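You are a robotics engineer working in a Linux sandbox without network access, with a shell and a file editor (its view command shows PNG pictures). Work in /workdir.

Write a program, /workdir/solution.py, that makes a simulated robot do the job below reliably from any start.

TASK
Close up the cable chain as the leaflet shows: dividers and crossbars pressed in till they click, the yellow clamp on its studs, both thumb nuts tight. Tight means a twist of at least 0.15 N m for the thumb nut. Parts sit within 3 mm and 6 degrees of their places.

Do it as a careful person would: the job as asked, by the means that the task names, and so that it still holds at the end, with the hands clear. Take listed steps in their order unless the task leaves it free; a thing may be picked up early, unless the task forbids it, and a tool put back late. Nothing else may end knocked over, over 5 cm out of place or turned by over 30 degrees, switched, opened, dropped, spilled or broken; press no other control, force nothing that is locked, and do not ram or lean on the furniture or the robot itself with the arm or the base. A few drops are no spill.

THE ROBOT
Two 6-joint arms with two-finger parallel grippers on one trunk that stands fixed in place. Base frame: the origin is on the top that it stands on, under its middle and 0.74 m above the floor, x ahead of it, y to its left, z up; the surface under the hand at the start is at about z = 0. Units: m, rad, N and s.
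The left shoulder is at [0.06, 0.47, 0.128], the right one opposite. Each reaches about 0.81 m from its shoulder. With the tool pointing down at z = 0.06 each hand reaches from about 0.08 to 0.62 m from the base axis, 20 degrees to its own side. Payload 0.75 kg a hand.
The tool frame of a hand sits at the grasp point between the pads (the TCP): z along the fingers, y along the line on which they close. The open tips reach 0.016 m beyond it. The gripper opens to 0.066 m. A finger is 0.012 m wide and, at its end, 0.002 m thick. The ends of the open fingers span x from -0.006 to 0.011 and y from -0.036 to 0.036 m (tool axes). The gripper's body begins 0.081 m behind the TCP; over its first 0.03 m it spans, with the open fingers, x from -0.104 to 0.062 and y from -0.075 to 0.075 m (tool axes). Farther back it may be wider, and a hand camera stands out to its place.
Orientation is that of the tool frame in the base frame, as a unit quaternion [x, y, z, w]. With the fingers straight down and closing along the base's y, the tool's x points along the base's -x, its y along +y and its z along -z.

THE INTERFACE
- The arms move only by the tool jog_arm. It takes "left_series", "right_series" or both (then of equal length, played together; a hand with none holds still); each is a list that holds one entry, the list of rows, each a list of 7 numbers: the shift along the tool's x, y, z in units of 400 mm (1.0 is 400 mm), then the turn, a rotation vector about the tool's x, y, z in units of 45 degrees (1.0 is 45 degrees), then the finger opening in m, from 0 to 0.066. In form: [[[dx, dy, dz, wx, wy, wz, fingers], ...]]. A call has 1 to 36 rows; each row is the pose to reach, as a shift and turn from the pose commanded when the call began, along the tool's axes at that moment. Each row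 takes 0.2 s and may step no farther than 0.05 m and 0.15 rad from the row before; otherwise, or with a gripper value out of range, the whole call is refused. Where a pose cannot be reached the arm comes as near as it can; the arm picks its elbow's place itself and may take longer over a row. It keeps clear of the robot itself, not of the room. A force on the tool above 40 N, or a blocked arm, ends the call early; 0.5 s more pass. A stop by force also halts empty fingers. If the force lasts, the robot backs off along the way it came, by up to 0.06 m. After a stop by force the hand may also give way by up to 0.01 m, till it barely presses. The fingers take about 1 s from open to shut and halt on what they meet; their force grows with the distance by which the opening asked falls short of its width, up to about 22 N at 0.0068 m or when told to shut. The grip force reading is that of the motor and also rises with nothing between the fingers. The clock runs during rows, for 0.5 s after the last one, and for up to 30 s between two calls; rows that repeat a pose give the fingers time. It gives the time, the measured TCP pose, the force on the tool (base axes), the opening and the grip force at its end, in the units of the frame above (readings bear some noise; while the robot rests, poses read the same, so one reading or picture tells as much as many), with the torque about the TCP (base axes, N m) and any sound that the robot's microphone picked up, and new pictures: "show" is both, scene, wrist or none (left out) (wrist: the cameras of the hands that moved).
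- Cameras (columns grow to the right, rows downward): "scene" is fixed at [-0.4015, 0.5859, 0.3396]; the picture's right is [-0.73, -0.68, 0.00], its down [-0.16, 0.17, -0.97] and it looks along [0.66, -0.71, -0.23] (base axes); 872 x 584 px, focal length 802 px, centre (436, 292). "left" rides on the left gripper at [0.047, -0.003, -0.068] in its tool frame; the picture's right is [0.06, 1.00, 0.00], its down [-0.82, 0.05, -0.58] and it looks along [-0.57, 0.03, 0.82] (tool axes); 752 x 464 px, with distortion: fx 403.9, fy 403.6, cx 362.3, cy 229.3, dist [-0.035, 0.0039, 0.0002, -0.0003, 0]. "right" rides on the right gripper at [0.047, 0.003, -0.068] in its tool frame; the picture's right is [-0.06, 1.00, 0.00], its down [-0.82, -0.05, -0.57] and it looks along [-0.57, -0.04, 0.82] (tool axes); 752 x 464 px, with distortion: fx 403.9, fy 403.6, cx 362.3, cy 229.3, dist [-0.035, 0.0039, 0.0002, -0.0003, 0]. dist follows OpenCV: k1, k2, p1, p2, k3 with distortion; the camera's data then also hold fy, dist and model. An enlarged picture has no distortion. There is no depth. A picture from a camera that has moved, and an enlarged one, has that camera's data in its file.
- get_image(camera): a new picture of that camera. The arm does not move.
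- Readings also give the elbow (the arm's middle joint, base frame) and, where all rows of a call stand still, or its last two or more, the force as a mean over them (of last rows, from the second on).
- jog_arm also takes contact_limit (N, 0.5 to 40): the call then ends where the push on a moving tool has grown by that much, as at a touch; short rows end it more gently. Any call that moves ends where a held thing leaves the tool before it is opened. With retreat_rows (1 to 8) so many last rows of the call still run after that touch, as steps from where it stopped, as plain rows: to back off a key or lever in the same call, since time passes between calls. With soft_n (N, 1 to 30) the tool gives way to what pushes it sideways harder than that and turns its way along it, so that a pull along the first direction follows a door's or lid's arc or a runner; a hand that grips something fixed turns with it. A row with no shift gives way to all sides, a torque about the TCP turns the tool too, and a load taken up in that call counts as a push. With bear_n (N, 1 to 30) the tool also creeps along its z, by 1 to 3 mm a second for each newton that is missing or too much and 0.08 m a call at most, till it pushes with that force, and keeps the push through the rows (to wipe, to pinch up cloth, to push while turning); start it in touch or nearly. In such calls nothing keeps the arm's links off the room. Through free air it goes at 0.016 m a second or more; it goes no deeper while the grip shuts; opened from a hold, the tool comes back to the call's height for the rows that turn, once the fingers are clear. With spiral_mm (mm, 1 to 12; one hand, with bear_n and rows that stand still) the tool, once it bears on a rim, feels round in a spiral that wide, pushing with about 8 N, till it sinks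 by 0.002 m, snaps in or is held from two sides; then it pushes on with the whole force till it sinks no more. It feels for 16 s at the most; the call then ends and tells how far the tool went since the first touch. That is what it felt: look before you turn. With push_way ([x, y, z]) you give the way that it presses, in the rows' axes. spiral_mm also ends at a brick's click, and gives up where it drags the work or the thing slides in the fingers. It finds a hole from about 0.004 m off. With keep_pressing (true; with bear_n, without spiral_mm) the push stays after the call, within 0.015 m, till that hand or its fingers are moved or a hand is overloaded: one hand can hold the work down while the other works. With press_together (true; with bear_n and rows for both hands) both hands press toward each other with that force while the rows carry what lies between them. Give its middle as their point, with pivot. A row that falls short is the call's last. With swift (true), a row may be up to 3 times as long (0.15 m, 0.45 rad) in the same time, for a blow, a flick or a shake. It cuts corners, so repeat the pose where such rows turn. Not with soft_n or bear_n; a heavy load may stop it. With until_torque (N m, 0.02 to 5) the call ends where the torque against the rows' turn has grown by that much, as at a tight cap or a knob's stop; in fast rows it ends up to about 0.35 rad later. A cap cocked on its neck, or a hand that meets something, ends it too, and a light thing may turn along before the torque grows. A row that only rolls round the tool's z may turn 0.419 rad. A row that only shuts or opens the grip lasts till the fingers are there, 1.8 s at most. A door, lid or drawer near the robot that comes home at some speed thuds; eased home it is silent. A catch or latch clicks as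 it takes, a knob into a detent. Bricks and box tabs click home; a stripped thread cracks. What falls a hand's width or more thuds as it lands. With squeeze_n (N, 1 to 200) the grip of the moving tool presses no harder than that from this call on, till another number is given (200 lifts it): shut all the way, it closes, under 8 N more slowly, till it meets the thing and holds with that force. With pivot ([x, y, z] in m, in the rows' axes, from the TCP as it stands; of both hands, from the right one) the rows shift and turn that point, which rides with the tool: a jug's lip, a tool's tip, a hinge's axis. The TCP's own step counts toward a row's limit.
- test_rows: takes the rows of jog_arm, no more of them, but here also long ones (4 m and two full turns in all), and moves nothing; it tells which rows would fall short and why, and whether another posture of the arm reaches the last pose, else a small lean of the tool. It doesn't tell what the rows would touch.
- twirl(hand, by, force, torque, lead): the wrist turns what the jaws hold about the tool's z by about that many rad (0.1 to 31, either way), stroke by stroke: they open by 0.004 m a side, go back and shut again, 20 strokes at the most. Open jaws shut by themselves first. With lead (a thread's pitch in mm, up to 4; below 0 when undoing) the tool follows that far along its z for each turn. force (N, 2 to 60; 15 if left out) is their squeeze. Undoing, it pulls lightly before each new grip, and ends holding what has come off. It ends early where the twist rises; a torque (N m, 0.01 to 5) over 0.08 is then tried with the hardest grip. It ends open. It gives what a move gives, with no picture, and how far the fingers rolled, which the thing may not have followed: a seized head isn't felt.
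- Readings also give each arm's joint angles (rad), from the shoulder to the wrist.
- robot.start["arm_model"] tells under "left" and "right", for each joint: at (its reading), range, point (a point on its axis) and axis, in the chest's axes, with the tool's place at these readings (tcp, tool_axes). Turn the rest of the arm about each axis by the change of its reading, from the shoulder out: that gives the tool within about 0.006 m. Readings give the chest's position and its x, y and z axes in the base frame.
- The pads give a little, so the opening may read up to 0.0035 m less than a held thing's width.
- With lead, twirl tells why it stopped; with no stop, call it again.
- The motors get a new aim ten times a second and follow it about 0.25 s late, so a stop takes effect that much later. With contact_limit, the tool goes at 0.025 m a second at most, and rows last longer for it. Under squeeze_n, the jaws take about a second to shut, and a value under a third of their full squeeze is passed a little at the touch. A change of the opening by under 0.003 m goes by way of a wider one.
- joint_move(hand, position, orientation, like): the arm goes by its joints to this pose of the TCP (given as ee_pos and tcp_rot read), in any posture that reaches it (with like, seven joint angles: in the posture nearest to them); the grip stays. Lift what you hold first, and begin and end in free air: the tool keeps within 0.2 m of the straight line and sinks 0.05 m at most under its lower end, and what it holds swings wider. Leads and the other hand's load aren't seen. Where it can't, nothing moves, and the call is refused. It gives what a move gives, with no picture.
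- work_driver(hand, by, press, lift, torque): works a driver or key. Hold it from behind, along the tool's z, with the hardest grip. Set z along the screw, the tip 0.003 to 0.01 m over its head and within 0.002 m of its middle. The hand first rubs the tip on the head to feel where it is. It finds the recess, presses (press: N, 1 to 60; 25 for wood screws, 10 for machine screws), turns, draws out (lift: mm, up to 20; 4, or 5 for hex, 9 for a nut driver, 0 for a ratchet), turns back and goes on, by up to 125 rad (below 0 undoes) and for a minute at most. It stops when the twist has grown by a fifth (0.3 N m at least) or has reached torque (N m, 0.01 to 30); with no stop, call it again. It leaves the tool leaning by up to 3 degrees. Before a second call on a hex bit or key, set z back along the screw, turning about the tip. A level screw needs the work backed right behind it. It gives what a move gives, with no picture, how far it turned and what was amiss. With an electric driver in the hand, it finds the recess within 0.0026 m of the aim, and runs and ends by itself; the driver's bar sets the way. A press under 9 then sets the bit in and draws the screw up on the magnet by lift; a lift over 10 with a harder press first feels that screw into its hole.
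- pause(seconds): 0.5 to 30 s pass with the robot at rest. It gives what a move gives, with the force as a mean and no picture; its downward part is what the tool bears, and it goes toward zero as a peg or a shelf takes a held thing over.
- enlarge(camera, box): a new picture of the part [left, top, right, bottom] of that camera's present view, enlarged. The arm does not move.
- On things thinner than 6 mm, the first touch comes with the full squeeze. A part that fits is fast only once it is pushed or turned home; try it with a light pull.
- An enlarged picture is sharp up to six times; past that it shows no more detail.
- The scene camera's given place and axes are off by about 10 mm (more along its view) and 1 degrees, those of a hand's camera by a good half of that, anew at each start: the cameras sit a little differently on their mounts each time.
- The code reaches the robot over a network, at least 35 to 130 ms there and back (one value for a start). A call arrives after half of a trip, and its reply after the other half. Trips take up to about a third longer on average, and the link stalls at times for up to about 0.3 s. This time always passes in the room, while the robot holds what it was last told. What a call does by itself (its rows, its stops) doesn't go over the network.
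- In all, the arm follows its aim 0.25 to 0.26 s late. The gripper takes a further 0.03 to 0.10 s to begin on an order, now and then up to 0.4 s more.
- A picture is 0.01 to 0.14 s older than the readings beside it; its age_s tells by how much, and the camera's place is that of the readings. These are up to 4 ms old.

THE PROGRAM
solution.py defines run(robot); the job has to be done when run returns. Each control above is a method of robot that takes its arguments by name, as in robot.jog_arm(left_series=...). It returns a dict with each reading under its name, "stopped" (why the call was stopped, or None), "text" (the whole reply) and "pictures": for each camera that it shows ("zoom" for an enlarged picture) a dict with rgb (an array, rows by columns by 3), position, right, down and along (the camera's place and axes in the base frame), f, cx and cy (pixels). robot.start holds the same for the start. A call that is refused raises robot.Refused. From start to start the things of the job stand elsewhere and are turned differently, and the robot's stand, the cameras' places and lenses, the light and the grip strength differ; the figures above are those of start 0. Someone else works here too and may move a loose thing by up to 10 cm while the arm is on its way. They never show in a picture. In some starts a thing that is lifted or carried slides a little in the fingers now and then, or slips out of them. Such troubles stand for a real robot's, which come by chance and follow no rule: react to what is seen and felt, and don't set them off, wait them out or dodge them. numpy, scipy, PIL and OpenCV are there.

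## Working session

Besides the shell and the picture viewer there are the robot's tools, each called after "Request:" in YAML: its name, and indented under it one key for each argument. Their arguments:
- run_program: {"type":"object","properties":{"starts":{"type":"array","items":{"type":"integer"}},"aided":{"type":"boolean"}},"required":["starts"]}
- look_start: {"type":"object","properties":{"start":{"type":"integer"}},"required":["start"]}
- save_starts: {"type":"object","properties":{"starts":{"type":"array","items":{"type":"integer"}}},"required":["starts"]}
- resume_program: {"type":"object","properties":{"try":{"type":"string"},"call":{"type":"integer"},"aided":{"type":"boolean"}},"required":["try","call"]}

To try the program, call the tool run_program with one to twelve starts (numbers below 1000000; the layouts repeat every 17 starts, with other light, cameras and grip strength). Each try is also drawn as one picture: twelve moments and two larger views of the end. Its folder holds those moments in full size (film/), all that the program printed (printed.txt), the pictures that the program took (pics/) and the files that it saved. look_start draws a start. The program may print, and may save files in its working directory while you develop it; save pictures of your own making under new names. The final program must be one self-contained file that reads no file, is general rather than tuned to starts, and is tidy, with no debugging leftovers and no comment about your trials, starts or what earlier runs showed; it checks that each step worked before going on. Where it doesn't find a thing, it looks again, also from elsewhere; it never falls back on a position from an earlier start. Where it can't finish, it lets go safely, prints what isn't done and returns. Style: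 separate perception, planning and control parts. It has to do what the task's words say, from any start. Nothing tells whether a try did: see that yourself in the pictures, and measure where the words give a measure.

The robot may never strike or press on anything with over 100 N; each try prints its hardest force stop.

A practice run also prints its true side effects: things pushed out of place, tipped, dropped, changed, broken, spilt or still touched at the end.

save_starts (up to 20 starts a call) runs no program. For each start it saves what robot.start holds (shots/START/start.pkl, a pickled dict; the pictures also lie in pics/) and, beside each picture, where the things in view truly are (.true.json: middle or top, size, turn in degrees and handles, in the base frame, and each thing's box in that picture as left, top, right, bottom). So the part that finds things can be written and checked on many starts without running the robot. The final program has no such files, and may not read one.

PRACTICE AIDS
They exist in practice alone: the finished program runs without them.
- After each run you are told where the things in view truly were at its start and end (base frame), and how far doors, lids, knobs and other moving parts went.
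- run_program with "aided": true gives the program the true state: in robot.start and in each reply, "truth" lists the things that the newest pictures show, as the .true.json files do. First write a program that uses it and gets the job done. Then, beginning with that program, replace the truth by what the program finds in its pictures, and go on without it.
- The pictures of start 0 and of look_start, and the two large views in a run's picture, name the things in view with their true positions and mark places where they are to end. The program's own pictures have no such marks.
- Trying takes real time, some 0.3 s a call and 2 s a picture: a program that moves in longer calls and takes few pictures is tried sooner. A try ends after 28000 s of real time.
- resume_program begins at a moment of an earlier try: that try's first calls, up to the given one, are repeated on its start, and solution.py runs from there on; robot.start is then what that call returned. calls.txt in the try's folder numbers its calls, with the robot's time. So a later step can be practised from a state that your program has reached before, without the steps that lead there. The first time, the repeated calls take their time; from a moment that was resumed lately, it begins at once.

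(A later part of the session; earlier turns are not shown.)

View /workdir/pics/m1.png

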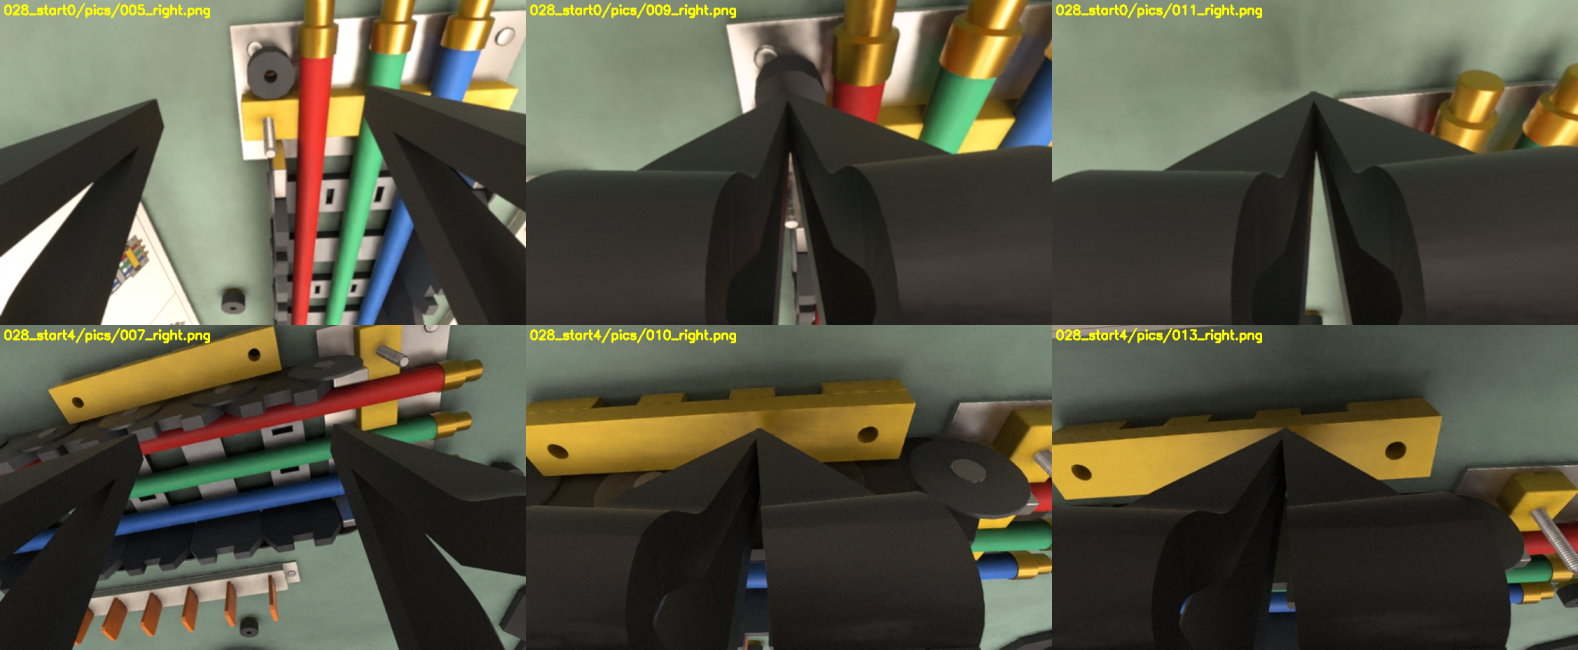

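```bash
cd /workdir/dev; wc -l src/*.py *.py; cat src/a_head.py src/b_solid.py src/c_models.py
```

```text
   71 src/a_head.py
   78 src/b_solid.py
   78 src/c_models.py
  239 src/d_vision.py
  284 src/e_arm.py
   43 ba.py
   27 base.py
   38 bp.py
    6 build.py
   31 e1.py
   19 e2.py
   48 e3.py
   63 e4.py
   26 e5.py
   24 e6.py
   68 e7.py
   28 e8.py
   23 e9.py
   37 fing.py
   61 geo.py
   22 kin0.py
   24 lib.py
   15 montage.py
   11 plot.py
   18 spy.py
    8 t1.py
   17 t10.py
   20 t11.py
   10 t12.py
   21 t2.py
   16 t3.py
   16 t4.py
   28 t5.py
   17 t6.py
   16 t7.py
   17 t8.py
   40 t9.py
   60 x1.py
 1668 total
"""Close up a cable chain: dividers, crossbars, hose clamp and thumb nuts.

The arms are soft and read their own pose only roughly, so every precise move is steered by the
hand cameras: solid models of the parts are fitted to the edges in a picture, and the hand is
moved by the difference between where a part is and where it belongs.
"""
import cv2
import numpy as np
from scipy.spatial.transform import Rotation

MM = 0.001


# ======================================================================================
# Geometry: poses are 4 x 4 matrices
# ======================================================================================

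def pose(position=(0, 0, 0), rotvec=(0, 0, 0)):
    t = np.eye(4)
    t[:3, :3] = Rotation.from_rotvec(rotvec).as_matrix()
    t[:3, 3] = position
    return t


def shift(x=0.0, y=0.0, z=0.0):
    return pose((x, y, z))


def turn(x=0.0, y=0.0, z=0.0):
    """A turn by a rotation vector in degrees."""
    return pose(rotvec=np.radians([x, y, z]))


def inverse(t):
    back = np.eye(4)
    back[:3, :3] = t[:3, :3].T
    back[:3, 3] = -t[:3, :3].T @ t[:3, 3]
    return back


def carry(t, points):
    return np.asarray(points) @ t[:3, :3].T + t[:3, 3]


def rotvec_of(t):
    return Rotation.from_matrix(t[:3, :3]).as_rotvec()


def twist_of(t):
    return np.r_[t[:3, 3], rotvec_of(t)]


def apart(a, b):
    """Distance and angle in degrees between two poses."""
    between = inverse(a) @ b
    return np.linalg.norm(between[:3, 3]), np.degrees(np.linalg.norm(rotvec_of(between)))


def heading(t):
    """Direction in degrees of a pose's x axis, seen from above."""
    return np.degrees(np.arctan2(t[1, 0], t[0, 0]))


def wrap(angle, period=360.0):
    return (angle + period / 2) % period - period / 2


def unit(v):
    return v / np.maximum(np.linalg.norm(v, axis=-1, keepdims=True), 1e-12)


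# ======================================================================================
# Solid models
# ======================================================================================

# Typical colours of the materials; every picture gets its own gain and colour cast on top.
COLOURS = {
    'table': (115, 135, 115), 'shade': (52, 60, 52), 'plate': (58, 56, 58), 'grey': (160, 154, 158),
    'floor': (115, 110, 114), 'hole': (28, 28, 28), 'red': (150, 28, 28),
    'green': (48, 130, 80), 'blue': (45, 78, 140), 'brass': (160, 115, 25),
    'yellow': (195, 155, 38), 'steel': (155, 148, 146), 'stud': (120, 110, 100),
    'pin': (95, 88, 84), 'rack': (175, 165, 150), 'orange': (180, 92, 35),
    'finger': (26, 25, 22), 'nut': (58, 55, 55), 'bore': (70, 50, 6),
    'unknown': (100, 100, 100),
}
MATERIAL = {name: index for index, name in enumerate(COLOURS)}


class Solid:
    """A convex body between two matching rings of corners, given in mm."""

    def __init__(self, material, ring_a, ring_b, smooth=False):
        self.material = MATERIAL[material]
        self.corners = np.vstack([ring_a, ring_b]) * MM
        count = len(ring_a)
        ring = np.arange(count)
        after = (ring + 1) % count
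        faces = [[i, j, j + count, i + count] for i, j in zip(ring, after)] + [ring, ring + count]
        middle = self.corners.mean(0)
        self.normals, self.offsets = np.zeros((count + 2, 3)), np.zeros(count + 2)
        for k, face in enumerate(faces):
            points = self.corners[face]
            centre = points.mean(0)
            normal = unit(np.cross(points - centre, np.roll(points, -1, 0) - centre).sum(0))
            self.normals[k] = normal * np.sign(normal @ (centre - middle))
            self.offsets[k] = self.normals[k] @ centre
        self.ends = self.corners[np.vstack([np.c_[ring, after], np.c_[ring, after] + count,
                                            np.c_[after, after + count]])]
        self.sides = np.vstack([np.c_[ring, np.full(count, count)],
                                np.c_[ring, np.full(count, count + 1)], np.c_[ring, after]])
        self.sharp = np.r_[np.ones(2 * count, bool), np.full(count, not smooth)]


def prism(material, outline, axis, low, high, smooth=False):
    outline = np.asarray(outline, float)
    return Solid(material, np.insert(outline, axis, low, 1), np.insert(outline, axis, high, 1),
                 smooth)


def box(material, x, y, z):
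    return prism(material, [(x[0], y[0]), (x[1], y[0]), (x[1], y[1]), (x[0], y[1])], 2, *z)


def rod(material, centre, radius, axis, low, high, corners=20):
    angles = np.arange(corners) * 2 * np.pi / corners
    outline = centre + radius * np.c_[np.cos(angles), np.sin(angles)]
    return prism(material, outline, axis, low, high, smooth=True)


def around(centre, size):
    return centre - size / 2, centre + size / 2


class Model:
    """A rigid thing made of solids."""

    def __init__(self, solids):
        self.solids = solids
        self.ends = np.vstack([s.ends for s in solids])
        self.sharp = np.concatenate([s.sharp for s in solids])
        self.owner = np.concatenate([np.full(len(s.ends), k) for k, s in enumerate(solids)])
        self.side_normals = np.vstack([s.normals[s.sides] for s in solids])
        self.corners = np.vstack([s.corners for s in solids])
        self.first_corner = np.cumsum([0] + [len(s.corners) for s in solids[:-1]])

    def __add__(self, other):
        return Model(self.solids + other.solids)


# The station is the chain with its hoses and end plate, and the rack in front of it. Its frame
# lies on the table under the middle of the chain, x across the chain and y along it. Sizes: mm.
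PITCH = 60
OPEN_LINKS = (90, 30, -30, -90, -150)
CLOSED_LINK = 150
SLOTS = [(x, y) for y in (90, -30, -150) for x in (17, -17)]
RACK_X = -150
RACK_PLACES = (110, 66, 22, -22, -66, -110)
STUDS = [(-58, -215), (58, -215)]
STUD_TOP = 48
WALL_TOP = 54


def link_solids(y):
    solids = [box('floor', (-50, 50), around(y, 30), (2, 8))]
    for s in (-1, 1):
        side = [(-19.5, 0), (19.5, 0), (29.8, 14.4), (29.8, 39.6), (25.2, 46), (-25.2, 46),
                (-29.8, 39.6), (-29.8, 14.4)]
        solids.append(prism('plate', np.add(side, (y, 0)), 0, s * 50, s * 57))
        for t in (-1, 1):
            tooth = np.array([(7.5, 46), (25.2, 46), (19.5, 54), (8.5, 54), (7.5, 53)]) * (t, 1)
            solids.append(prism('plate', tooth + (y, 0), 0, s * 50, s * 57))
        solids.append(rod('plate', (y - PITCH / 2, 25), 21, 0, s * 57, s * 58.8))
        solids.append(rod('pin', (y - PITCH / 2, 25), 6, 0, s * 58.8, s * 60, 12))
    return solids


def station_model():
    solids = [solid for y in (CLOSED_LINK, *OPEN_LINKS) for solid in link_solids(y)]
    solids += [box('hole', around(x, 5.1), around(y, 15), (7, 8.01)) for x, y in SLOTS]
    for colour, x in (('blue', -34), ('green', 0), ('red', 34)):
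        solids.append(rod(colour, (x, 16), 8, 1, -250, 200))
        for y, s in ((200, 1), (-250, -1)):
            solids.append(rod('brass', (x, 16), 8.8, 1, y, y + s * 12))
            solids.append(rod('brass', (x, 16), 6.3, 1, y + s * 12, y + s * 24))
    for s, stud in zip((-1, 1), STUDS):
        solids += [rod('stud', stud, 3, 2, 15.6, 47.6, 12),
                   box('steel', (s * 57, s * 74.5), around(CLOSED_LINK, 29), (0, 4.4)),
                   box('steel', (s * 50.3, s * 56.5), (-200, -181), (3, 39.7)),
                   box('grey', (s * 49, s * 57), around(CLOSED_LINK, 14.2), (46, 53.6))]
    return Model(solids + [
        box('grey', (-49, 49), around(CLOSED_LINK, 21.8), (46.4, 53.6)),
        box('yellow', (-72, 72), around(-215, 24), (3, 15.6)),
        box('steel', (-75, 75), (-262, -181), (0, 3)),
        box('rack', around(RACK_X, 34), (-125, 125), (3, 11)),
        box('rack', around(RACK_X, 34), (-139, 139), (0, 3)),
        box('shade', (-50, 50), (-181, 165), (-1, 0.05))])


def fingers_model(gap):
    """Both fingers in the hand's frame at an opening in m."""
    half, solids = gap / 2 / MM, []
    for s in (-1, 1):
        tip = [(-2.55, 0, 16), (7.55, 0, 16), (7.55, 1.5, 16), (-2.55, 1.5, 16)]
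        root = [(-22.9, 5.66, -40), (18.3, 5.66, -40), (18.3, 27.1, -40), (-22.9, 27.1, -40)]
        solids.append(Solid('finger', *(np.add(ring, (0, half, 0)) * (1, s, 1)
                                        for ring in (tip, root))))
        solids.append(box('unknown', (-30, 22), (s * (half + 5), s * (half + 60)), (-47, -37)))
    return Model(solids)


STATION = station_model()
FINGERTIP = np.array([2.5, 0, 16]) * MM

# Each loose part has its frame in its middle, with z up when it is fitted.
DIVIDER = Model([
    prism('orange', [(-13, -15), (13, -15), (13, 19), (10, 22), (-10, 22), (-13, 19)], 1, -2, 2),
    box('orange', (-7, 7), (-2, 2), (-22, -15))])
CROSSBAR = Model([box('grey', (-10.9, 10.9), (-49, 49), (-3.7, 3.7)),
                  box('grey', (-7.1, 7.1), (49, 57), (-3.8, 3.8)),
                  box('grey', (-7.1, 7.1), (-57, -49), (-3.8, 3.8))])
CLAMP = Model([box('yellow', (-12, 12), (-72, 72), (0, 9))]
              + [box('yellow', (-12, 12), y, (-9, 0))
                 for y in ((-72, -42.4), (-25.6, -8.4), (8.4, 25.6), (42.4, 72))]
              + [rod('bore', (0, y), 3.55, 2, 8, 9.01, 16) for y in (-58, 58)])
NUT = Model([rod('nut', (0, 0), 12.05, 2, -3, 8, 12), rod('brass', (0, 0), 9.1, 2, -8, -3, 12),
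             rod('hole', (0, 0), 3.3, 2, 7, 8.01, 12)])
```

```bash
cd /workdir/dev; cat src/d_vision.py
```

```text
# ======================================================================================
# Perception: cameras, ray casting and fitting models to pictures
# ======================================================================================

PALETTE = np.log(np.array(list(COLOURS.values()), float) + 12)
LUMINANCE = np.ones(3) / 3


class Picture:
    """One picture with its lens and the pose that its camera is said to have."""

    def __init__(self, data):
        self.rgb = np.asarray(data['rgb']).astype(np.float32)
        self.height, self.width = self.rgb.shape[:2]
        self.focal = np.array([data['f'], data.get('fy', data['f'])], float)
        self.centre = np.array([data['cx'], data['cy']], float) - 0.5
        self.k1, self.k2, self.p1, self.p2, self.k3 = data.get('dist', np.zeros(5))
        axes = np.column_stack([data['right'], data['down'], data['along']])
        self.stated = pose(data['position'], Rotation.from_matrix(axes).as_rotvec())
        self.soft = cv2.GaussianBlur(self.rgb, (0, 0), 0.7)

    def _distort(self, xy):
        x, y = xy[..., 0], xy[..., 1]
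        r2 = np.minimum(x * x + y * y, 2.5)
        radial = 1 + r2 * (self.k1 + r2 * (self.k2 + r2 * self.k3))
        return np.stack([x * radial + 2 * self.p1 * x * y + self.p2 * (r2 + 2 * x * x),
                         y * radial + 2 * self.p2 * x * y + self.p1 * (r2 + 2 * y * y)], -1)

    def project(self, points):
        xy = points[..., :2] / np.maximum(points[..., 2:], 0.005)
        return self._distort(xy) * self.focal + self.centre

    def rays(self, pixels):
        """Directions with unit depth through the given pixels."""
        seen = (np.asarray(pixels, float) - self.centre) / self.focal
        xy = seen.copy()
        for _ in range(4):
            xy += seen - self._distort(xy)
        return np.concatenate([xy, np.ones_like(xy[..., :1])], -1)

    def holds(self, pixels, margin=0):
        return np.all((pixels >= margin)
                      & (pixels <= np.array([self.width, self.height]) - 1 - margin), -1)

    def colours(self, pixels, image=None):
        """Interpolated colours at an array (n, m, 2) of pixel positions."""
        return cv2.remap(self.soft if image is None else image, pixels.astype(np.float32), None,
                         cv2.INTER_LINEAR, borderMode=cv2.BORDER_REPLICATE)


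class Hits:
    """What rays meet first among things, given as pairs of model and pose in the camera frame.

    `ground` is a pose in the camera frame whose x-y plane is the table top.
    """

    def __init__(self, rays, things, ground):
        up = ground[:3, 2]
        slope = rays @ up
        self.depth = np.where(slope < -1e-3, ground[:3, 3] @ up / np.minimum(slope, -1e-3), 9.0)
        self.material = np.full(len(rays), MATERIAL['table'])
        self.normal = np.tile(up, (len(rays), 1))
        self.thing = np.full(len(rays), -1)
        self.solid = np.full(len(rays), -1)
        for index, (model, placed) in enumerate(things):
            self._cast(rays, index, model, placed)
        self.upward = self.normal @ up

    def _cast(self, rays, index, model, placed):
        eye = inverse(placed)[:3, 3]
        corners = carry(placed, model.corners)
        flat = corners[:, :2] / np.maximum(corners[:, 2:], 1e-4)
        lows = np.minimum.reduceat(flat, model.first_corner)
        highs = np.maximum.reduceat(flat, model.first_corner)
        farthest = np.maximum.reduceat(corners[:, 2], model.first_corner)
        x, y = rays[:, 0].copy(), rays[:, 1].copy()
        local = rays @ placed[:3, :3]
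        for k, solid in enumerate(model.solids):
            if farthest[k] < 0.005:
                continue
            near = np.flatnonzero((x >= lows[k, 0]) & (x <= highs[k, 0])
                                  & (y >= lows[k, 1]) & (y <= highs[k, 1]))
            if not len(near):
                continue
            slope = local[near] @ solid.normals.T
            slope[np.abs(slope) < 1e-12] = 1e-12
            reach = (solid.offsets - solid.normals @ eye) / slope
            entries = np.where(slope < 0, reach, -np.inf)
            entry = entries.max(1)
            hit = ((entry < np.where(slope > 0, reach, np.inf).min(1)) & (entry > 0)
                   & (entry < self.depth[near]))
            near = near[hit]
            self.depth[near] = entry[hit]
            self.material[near] = solid.material
            self.normal[near] = solid.normals[entries[hit].argmax(1)] @ placed[:3, :3].T
            self.thing[near], self.solid[near] = index, k

    def expected(self):
        """Logarithm of the colour to expect: faces are darker the less they face the ceiling."""
        return PALETTE[self.material] + 0.55 * (np.clip(self.upward, 0, 1)[:, None] - 1)


class Outline:
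    """Points on the visible edges of one thing, with the colours to expect on their two sides."""

    def __init__(self, picture, things, ground, which=0, spacing=5.0, clear=2.0):
        model, placed = things[which]
        edge, along = self._spread(picture, model, placed, spacing)
        direction = model.ends[edge, 1] - model.ends[edge, 0]
        points = model.ends[edge, 0] + along[:, None] * direction
        seen = carry(placed, points)
        pixels = picture.project(seen)
        tangent = unit(picture.project(carry(placed, points + 1e-4 * unit(direction))) - pixels)
        normals = tangent[:, ::-1] * [1, -1]
        offsets = np.array([-clear, -0.3, 0.3, clear])
        hits = Hits(picture.rays(pixels + offsets[:, None, None] * normals).reshape(-1, 3),
                    things, ground)
        material, depth = hits.material.reshape(4, -1), hits.depth.reshape(4, -1)
        colour = hits.expected().reshape(4, -1, 3)
        own = ((hits.thing.reshape(4, -1) == which)
               & (hits.solid.reshape(4, -1) == model.owner[edge]))
        keep = ((own[1] | own[2]) & (np.minimum(depth[1], depth[2]) > seen[:, 2] - 3 * MM)
                & (material[0] == material[1]) & (material[2] == material[3])
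                & (np.abs(colour[0] - colour[1]).max(1) < 0.25)
                & (np.abs(colour[2] - colour[3]).max(1) < 0.25)
                & (np.linalg.norm(colour[1] - colour[2], axis=1) > 0.4)
                & np.all(material != MATERIAL['unknown'], 0))
        for side in (1, 2):
            keep &= own[side] | (material[side] != MATERIAL['finger'])
        self.edge, self.along = edge[keep], along[keep]
        self.points, self.normals = points[keep], normals[keep]
        self.colours = colour[1:3, keep]
        self.materials = material[1:3, keep]

    @staticmethod
    def _spread(picture, model, placed, spacing):
        """Edge numbers and fractions along them for points about `spacing` pixels apart."""
        eye = inverse(placed)[:3, 3]
        facing = np.einsum('esk,ek->es', model.side_normals, eye - model.ends[:, 0]) > 0
        edges = np.flatnonzero(np.where(model.sharp, facing.any(1), facing.sum(1) == 1))
        ends = carry(placed, model.ends[edges])
        length = np.linalg.norm(ends[:, 1] - ends[:, 0], axis=1)
        probes = np.maximum(3, length / (0.4 * MM)).astype(int)
        edge = np.repeat(np.arange(len(edges)), probes)
        first = np.cumsum(probes) - probes
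        along = (np.arange(len(edge)) - first[edge] + 0.5) / probes[edge]
        points = ends[edge, 0] + along[:, None] * (ends[edge, 1] - ends[edge, 0])
        pixels = picture.project(points)
        steps = np.r_[0, np.linalg.norm(np.diff(pixels, axis=0), axis=1)]
        steps[first] = steps[first + 1]
        usable = (points[:, 2] > 0.02) & picture.holds(pixels, 4)
        marks = np.floor(np.cumsum(steps * usable) / spacing)
        chosen = np.r_[False, np.diff(marks) > 0]
        return edges[edge[chosen]], along[chosen]

    def match(self, picture, placed, reach):
        """Look up to `reach` pixels across each edge for the colour step that it should make.

        Returns the pixels found and a weight for each, zero where no such step is seen.
        """
        pixels = picture.project(carry(placed, self.points))
        offsets = np.arange(-reach - 3, reach + 3.1, 0.5)
        line = pixels[:, None] + offsets[None, :, None] * self.normals[:, None]
        aside = 1.2 * (self.normals[:, ::-1] * [1, -1])[:, None]
        profile = (picture.colours(line - aside) + picture.colours(line)
                   + picture.colours(line + aside)) / 3
        logs = np.log(profile + 12)
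        before, after = logs[:, 2:-10], logs[:, 10:-2]
        cast = np.median(np.r_[logs[:, :len(offsets) // 2 - 3].mean(1) - self.colours[0],
                               logs[:, len(offsets) // 2 + 4:].mean(1) - self.colours[1]], axis=0)
        wanted = self.colours[1] - self.colours[0]
        size = np.linalg.norm(wanted, axis=1)
        step = np.einsum('ntk,nk->nt', after - before, wanted / size[:, None])
        misfit = 0.0
        for seen, colour in ((before, self.colours[0]), (after, self.colours[1])):
            error = seen - (colour + cast)[:, None]
            light = error @ LUMINANCE
            misfit = misfit + (light / 0.7) ** 2 + ((error - light[..., None]) ** 2).sum(2) / 0.45 ** 2
        way = unit(np.exp(self.colours[1]) - np.exp(self.colours[0]))
        slope = np.einsum('ntk,nk->nt', profile[:, 7:-5] - profile[:, 5:-7], way)
        peak = np.zeros_like(slope, bool)
        peak[:, 1:-1] = (slope[:, 1:-1] >= slope[:, :-2]) & (slope[:, 1:-1] > slope[:, 2:])
        score = (np.clip(step / size[:, None], 0, 1) * np.exp(-misfit / 2)
                 * (peak & (slope > 2.0) & (step > 0.15)))
        best = (score * np.exp(-0.3 * (offsets[6:-6] / reach) ** 2)).argmax(1)
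        best = np.clip(best, 1, slope.shape[1] - 2)
        rows = np.arange(len(best))
        a, b, c = slope[rows, best - 1], slope[rows, best], slope[rows, best + 1]
        fine = np.clip(0.5 * (a - c) / np.minimum(a - 2 * b + c, -1e-6), -1, 1)
        found = pixels + (offsets[6:-6][best] + 0.5 * fine)[:, None] * self.normals
        weight = np.where(score[rows, best] > 0.06, np.clip(b / 12, 0.1, 1), 0.0)
        return found, weight * picture.holds(found, 2)


class Fit:
    """The pose of a thing in the camera frame, and how well the picture bears it out."""

    def __init__(self, placed, support=0.0, count=0, doubt=np.eye(6)):
        self.placed, self.support, self.count, self.doubt = placed, support, count, doubt


def settle(picture, outline, placed, guess, slack, found, weight, scale):
    """Gauss-Newton steps that bring the outline onto the pixels found, robust to outliers."""
    prior = np.diag(1 / np.square(slack))
    for _ in range(4):
        seen = carry(placed, outline.points)
        error = np.einsum('nk,nk->n', picture.project(seen) - found, outline.normals)
        across = outline.normals * picture.focal / seen[:, 2:]
        pull = np.c_[across, -(across * seen[:, :2]).sum(1) / seen[:, 2]] @ placed[:3, :3]
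        jacobian = np.c_[pull, np.cross(outline.points, pull)]
        trust = weight / (1 + (error / scale) ** 2) ** 2 / max(1.0, scale) ** 2
        normal = jacobian.T @ (jacobian * trust[:, None]) + prior
        step = -np.linalg.solve(normal, jacobian.T @ (trust * error)
                                + prior @ twist_of(inverse(guess) @ placed))
        placed = placed @ pose(step[:3], step[3:])
    return placed, error, np.linalg.inv(normal)


def fit_edges(picture, model, guess, slack, others=(), ground=None, reaches=(12, 6, 3),
              start=None, spacing=5.0):
    """Fit a model's pose in the camera frame to the edges in a picture.

    `slack` tells how far (m and rad, in the model's axes) the pose may lie from `guess`.
    Without `ground` the table is the model's own x-y plane.
    """
    placed = guess if start is None else start
    for reach in reaches:
        outline = Outline(picture, [(model, placed), *others],
                          placed if ground is None else ground, spacing=spacing)
        if len(outline.points) < 8:
            return Fit(guess)
        for narrowing in (0.6, 0.3):
            found, weight = outline.match(picture, placed, reach)
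            placed, error, doubt = settle(picture, outline, placed, guess, slack, found, weight,
                                          max(0.8, reach * narrowing))
    agree = (weight > 0) & (np.abs(error) < 1.0)
    return Fit(placed, agree.mean(), int(agree.sum()), doubt)
```

```bash
cd /workdir/dev; cat src/e_arm.py
```

```text
# ======================================================================================
# Control: kinematics, calibration and moves
# ======================================================================================

SIDES = ('left', 'right')
MOVING_JOINTS = [0, 1, 3, 4, 5, 6]
TRIM_JOINTS = [0, 4, 5]
DOWN = np.diag([-1.0, 1.0, -1.0, 1.0])
WIDE_OPEN = 0.066


class Kinematics:
    """An arm's chain of joints as the robot describes it."""

    def __init__(self, description, chest):
        self.rest, self.limits, points, axes = (np.array(description[key])[MOVING_JOINTS]
                                                for key in ('at', 'range', 'point', 'axis'))
        self.points, self.axes = points + chest, unit(axes)
        self.skews = np.cross(np.eye(3), self.axes[:, None])
        tool = Rotation.from_matrix(np.array(description['tool_axes']).T)
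        self.tool = pose(np.add(description['tcp'], chest), tool.as_rotvec())

    def forward(self, joints):
        """The tool's pose and its Jacobian in the base frame."""
        t, step, points, axes = np.eye(4), np.eye(4), np.zeros((6, 3)), np.zeros((6, 3))
        for k, (angle, skew) in enumerate(zip(joints - self.rest, self.skews)):
            points[k], axes[k] = carry(t, self.points[k]), t[:3, :3] @ self.axes[k]
            step[:3, :3] = np.eye(3) + np.sin(angle) * skew + (1 - np.cos(angle)) * skew @ skew
            step[:3, 3] = self.points[k] - step[:3, :3] @ self.points[k]
            t = t @ step
        t = t @ self.tool
        return t, np.vstack([np.cross(axes, t[:3, 3] - points).T, axes.T])

    def solve(self, target, joints):
        """The joint angles next to the given ones that come closest to the target."""
        joints = joints.copy()
        for _ in range(25):
            reached, jacobian = self.forward(joints)
            miss = np.r_[target[:3, 3] - reached[:3, 3], rotvec_of(target @ inverse(reached))]
            if np.abs(miss).max() < 1e-5:
                break
            step = np.linalg.solve(jacobian.T @ jacobian + 1e-6 * np.eye(6), jacobian.T @ miss)
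            joints += step / max(1.0, np.abs(step).max() / 0.5)
        return joints

    def posture(self, target):
        """Joint angles for a pose with the elbow up, or None if it is out of reach."""
        way = target[:3, 3] - self.points[0]
        rest_way = self.tool[:3, 3] - self.points[0]
        swing = wrap(np.arctan2(way[1], way[0]) - np.arctan2(rest_way[1], rest_way[0]), 2 * np.pi)
        joints = np.array([self.rest[0] + swing * self.axes[0, 2], 0.4, 1.2, 0.0, 1.5, 0.0])
        roll = rotvec_of(inverse(self.forward(joints)[0]) @ target)[2]
        joints[5] = roll * np.sign(self.axes[5] @ self.tool[:3, 2])
        joints = self.solve(target, joints)
        joints[5] = wrap(joints[5], 2 * np.pi)
        distance, angle = apart(self.forward(joints)[0], target)
        inside = np.all((joints > self.limits[:, 0] + 0.08) & (joints < self.limits[:, 1] - 0.08))
        return joints if inside and distance < MM and angle < 0.5 else None


class Calibration:
    """A Kalman filter for the station's true pose and for what each arm misreads.

    An arm's errors are six joint offsets, the give of shoulder and elbow under their load, and
    a small displacement of the hand on the wrist.
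    """

    ARM_DOUBT = np.r_[[0.035] * 6, 0.015, 0.015, [1.2 * MM] * 3, [0.006] * 3]
    STATION_DOUBT = np.array([0.03, 0.03, 0.002, 0.003, 0.003, 0.1])
    DRIFT = np.r_[[0.001] * 6, 0, 0, [0.3 * MM] * 3, [0.0005] * 3]
    SLOT = {'left': slice(6, 20), 'right': slice(20, 34)}

    def __init__(self, kinematics):
        self.kinematics = kinematics
        self.state = np.zeros(34)
        self.doubt = np.diag(np.r_[self.STATION_DOUBT, self.ARM_DOUBT, self.ARM_DOUBT] ** 2)
        self.first_guess = None
        self.last_joints = {}

    @property
    def station(self):
        return self.first_guess @ pose(self.state[:3], self.state[3:6])

    def hand(self, side, joints):
        """Where the hand truly is at these joint readings, and how that depends on the state."""
        errors, arm = self.state[self.SLOT[side]], self.kinematics[side]
        load = -arm.forward(joints)[1][2, 1:3]
        tool, jacobian = arm.forward(joints + errors[:6] + np.r_[0, errors[6:8] * load, 0, 0, 0])
        change = np.zeros((6, len(self.state)))
        change[:, self.SLOT[side]] = np.c_[jacobian, jacobian[:, 1:3] * load,
                                           np.kron(np.eye(2), tool[:3, :3])]
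        return tool @ pose(errors[8:11], errors[11:]), change

    def joints(self, side, hand, near):
        """The joint readings at which the hand truly has this pose."""
        arm, joints = self.kinematics[side], near
        for _ in range(3):
            error = inverse(self.hand(side, joints)[0]) @ arm.forward(joints)[0]
            joints = arm.solve(hand @ error, joints)
        return joints

    def _expect(self, side, joints, point):
        """The station's pose in the hand's frame, and its change with the state about a point."""
        hand, change = self.hand(side, joints)
        station = self.station
        at_point = change[:3] + np.cross(change[3:].T, carry(station, point) - hand[:3, 3]).T
        change = -np.vstack([station[:3, :3].T @ at_point, station[:3, :3].T @ change[3:]])
        change[:, :6] = np.eye(6)
        change[:3, 3:6] = np.cross(np.eye(3), point).T
        return inverse(hand) @ station, change

    def learn(self, side, joints, seen, doubt):
        """Take in the station's pose as seen from the hand, with that sighting's covariance."""
        travel = np.abs(joints - self.last_joints.get(side, joints)).max()
        self.last_joints[side] = joints
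        slot = self.SLOT[side]
        self.doubt[slot, slot] += np.diag(self.DRIFT ** 2) * min(0.1 + 2 * travel, 1.0)
        before = self.state.copy()
        for _ in range(3):
            expected, change = self._expect(side, joints, np.zeros(3))
            miss = twist_of(inverse(expected) @ seen) + change @ (self.state - before)
            gain = self.doubt @ change.T @ np.linalg.inv(change @ self.doubt @ change.T + doubt)
            self.state = before + gain @ miss
        self.doubt = self.doubt - gain @ change @ self.doubt


class Arm:
    """One arm's readings and moves. Poses given to it are true poses of the hand.

    Friction holds each joint until its command lies beyond a band around a neutral value.
    `neutral` is a running estimate of that value, and `command` one of the last command.
    """

    NEUTRAL = np.array([0.0, -0.006, 0.0, 0.0, -0.003, 0.0])
    BAND = np.array([0.0022, 0.022, 0.008, 0.0015, 0.0035, 0.003])
    MOST_LAG = np.array([0.012, 0.045, 0.03, 0.025, 0.025, 0.025])
    STIFFNESS = np.array([270.0, 225.0])

    def __init__(self, robot, side, calibration):
        self.robot, self.side, self.calibration = robot, side, calibration
        self.kinematics = calibration.kinematics[side]
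        self.opening = WIDE_OPEN
        self.neutral = self.NEUTRAL.copy()
        self.read(robot.start)
        self.command = self.joints.copy()

    def read(self, reply):
        """Take over a reply; the joints are blended from the rounded pose and angles in it."""
        self.reply = reply
        angles = np.array(reply[self.side + '_joint angles'])[MOVING_JOINTS]
        tool, jacobian = self.kinematics.forward(angles)
        read = Rotation.from_quat(reply[self.side + '_tcp_rot']).as_rotvec()
        miss = np.r_[reply[self.side + '_ee_pos'] - tool[:3, 3],
                     rotvec_of(pose(rotvec=read) @ inverse(tool))]
        weighted = jacobian.T * [100, 100, 100, 1, 1, 1]
        self.joints = angles + np.linalg.solve(weighted @ jacobian + np.eye(6), weighted @ miss)
        self.gap = reply[self.side + '_finger_gap']
        self.force = np.array(reply[self.side + '_wrist_force'])
        self.twist = -np.dot(reply[self.side + '_moment'], tool[:3, 2])

    @property
    def hand(self):
        return self.calibration.hand(self.side, self.joints)[0]

    @property
    def lag(self):
        return self.command - self.joints

    def joints_for(self, hand, near=None):
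        near = self.joints if near is None else near
        return self.calibration.joints(self.side, hand, near)

    def lead_for(self, way, share=1.0):
        """The lead that moves each joint the given way, or that rests it where that is zero."""
        return self.neutral + share * self.BAND * np.sign(way)

    def play(self, commands, **options):
        """Run through joint commands, one a row. Tells whether they ran to their end."""
        back = inverse(self.kinematics.forward(self.command)[0])
        twists = [twist_of(back @ self.kinematics.forward(c)[0]) for c in commands]
        rows = [[*(t[:3] / 0.4).tolist(), *(t[3:] / (np.pi / 4)).tolist(), float(self.opening)]
                for t in twists]
        self.read(self.robot.jog_arm(**{self.side + '_series': [rows]}, **options))
        self.command = self.joints.copy() if self.reply['stopped'] else commands[-1]
        return not self.reply['stopped']

    def learn_neutral(self, way):
        """Learn from a move in free air that was meant to take the joints the given way."""
        self.command = self.joints + np.clip(self.lag, -self.MOST_LAG, self.MOST_LAG)
        self.neutral += 0.5 * (self.lag - self.lead_for(way)) * (way != 0)

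    def line(self, start, end, step):
        """Joint commands that lead the tool in a straight line, starting and ending gently."""
        a, b = self.kinematics.forward(start)[0], self.kinematics.forward(end)[0]
        length = np.linalg.norm(b[:3, 3] - a[:3, 3])
        sweep = np.abs(end - start)
        rolling = max(sweep[3], abs(end[5] - start[5] - (end[0] - start[0])), sweep[5] - sweep[0])
        count = int(np.ceil(1.25 * max(length / step, apart(a, b)[1] / 7.5, rolling / 0.14, 0.1)))
        commands = []
        for share in np.arange(1, count + 1) / count:
            share = 0.5 * share + 0.5 * share * share * (3 - 2 * share)
            joints = start + share * (end - start)
            target = self.kinematics.forward(joints)[0]
            target[:3, 3] = a[:3, 3] + share * (b[:3, 3] - a[:3, 3])
            commands.append(self.kinematics.solve(target, joints))
        return commands

    def move(self, *hands, step=0.045, **options):
        """Go through free air in straight lines. Tells whether the move ran to its end."""
        commands, joints, command = [], self.joints, self.command
        for hand in hands:
            near = self.kinematics.posture(hand) if apart(hand, self.hand)[1] > 20 else None
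            goal = self.joints_for(hand, joints if near is None else near)
            way = np.where(np.abs(goal - joints) > 0.001, goal - joints, 0.0)
            commands += self.line(command, goal + self.lead_for(way), step)
            joints, command = goal, commands[-1]
        commands.append(command)
        while commands:
            count = min(len(commands), 36)
            while np.abs(commands[count - 1] - self.command)[[0, 3, 5]].sum() > 2.9:
                count -= 1
            part, commands = commands[:count], commands[count:]
            if not self.play(part, **{**options, **({'show': 'none'} if commands else {})}):
                return False
        self.learn_neutral(way * ((np.abs(way) > 0.006) | (len(hands) == 1)))
        return True

    def grip(self, opening, **options):
        self.opening = opening
        return self.play([self.command], **options)

    def relax(self, **options):
        """Stop pushing, wherever the hand is."""
        return self.play([self.joints + self.neutral], **options)

    def landing(self, held, goal, radius):
        """How far from a goal a held frame would land if the shoulder alone lowered it.

        The third number is the turn about the vertical as an arc of the given radius. Also gives
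        how the three change with the waist and with the wrist's pitch and roll.
        """
        hand = self.hand
        jacobian = self.kinematics.forward(self.joints)[1]
        rates = jacobian[:3] + np.cross(jacobian[3:].T, hand[:3, :3] @ held[:3, 3]).T
        fall = np.c_[np.eye(2), -rates[:2, 1] / rates[2, 1]]
        miss = np.r_[fall @ (hand @ held - goal)[:3, 3], rotvec_of(hand @ held @ inverse(goal))[2]]
        scale = np.array([1, 1, radius])
        return miss * scale, np.vstack([fall @ rates, jacobian[5]])[:, TRIM_JOINTS] * scale[:, None]

    def aim(self, held, goal, radius, tolerance=0.5 * MM, tries=10):
        """Trim waist and wrist until the held frame would land on the goal.

        The robot overlooks tiny changes of its command, so each trim comes with a nudge to the
        shoulder that stays within that joint's friction.
        """
        for attempt in range(tries + 1):
            miss, rates = self.landing(held, goal, radius)
            if np.abs(miss).max() < tolerance * (1 + 0.06 * attempt):
                return True
            if attempt == tries:
                return False
            trim = -np.linalg.solve(rates, miss)
            way = np.zeros(6)
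            way[TRIM_JOINTS] = trim * (np.abs(trim) * np.linalg.norm(rates, axis=0) > 0.7 * tolerance)
            command = self.joints + 0.9 * way + self.lead_for(way, 0.7)
            if not self.play([command - 0.008 * np.eye(6)[1], command]):
                return False
            self.neutral += 0.25 * (self.lag - self.lead_for(way, 0.7)) * (way != 0)

    def sink(self, depth, force=0.0, rows=2, **options):
        """Lower the hand by the shoulder alone, and press with a force where it is held up."""
        levers = -self.kinematics.forward(self.joints)[1][2]
        way = np.eye(6)[1] * depth / levers[1]
        start = self.joints + self.lead_for(way)
        way[1:3] += force * levers[1:3] / self.STIFFNESS
        return self.play([start + way * (row + 1) / rows for row in range(rows)], **options)

    def roll(self, angle, pace=0.4, **options):
        """Turn the hand about its own axis, by `pace` rad a row."""
        count = max(1, int(np.ceil(abs(angle) / pace)))
        start = self.command
        return self.play([start + np.eye(6)[5] * angle * (row + 1) / count for row in range(count)],
                         **options)
```

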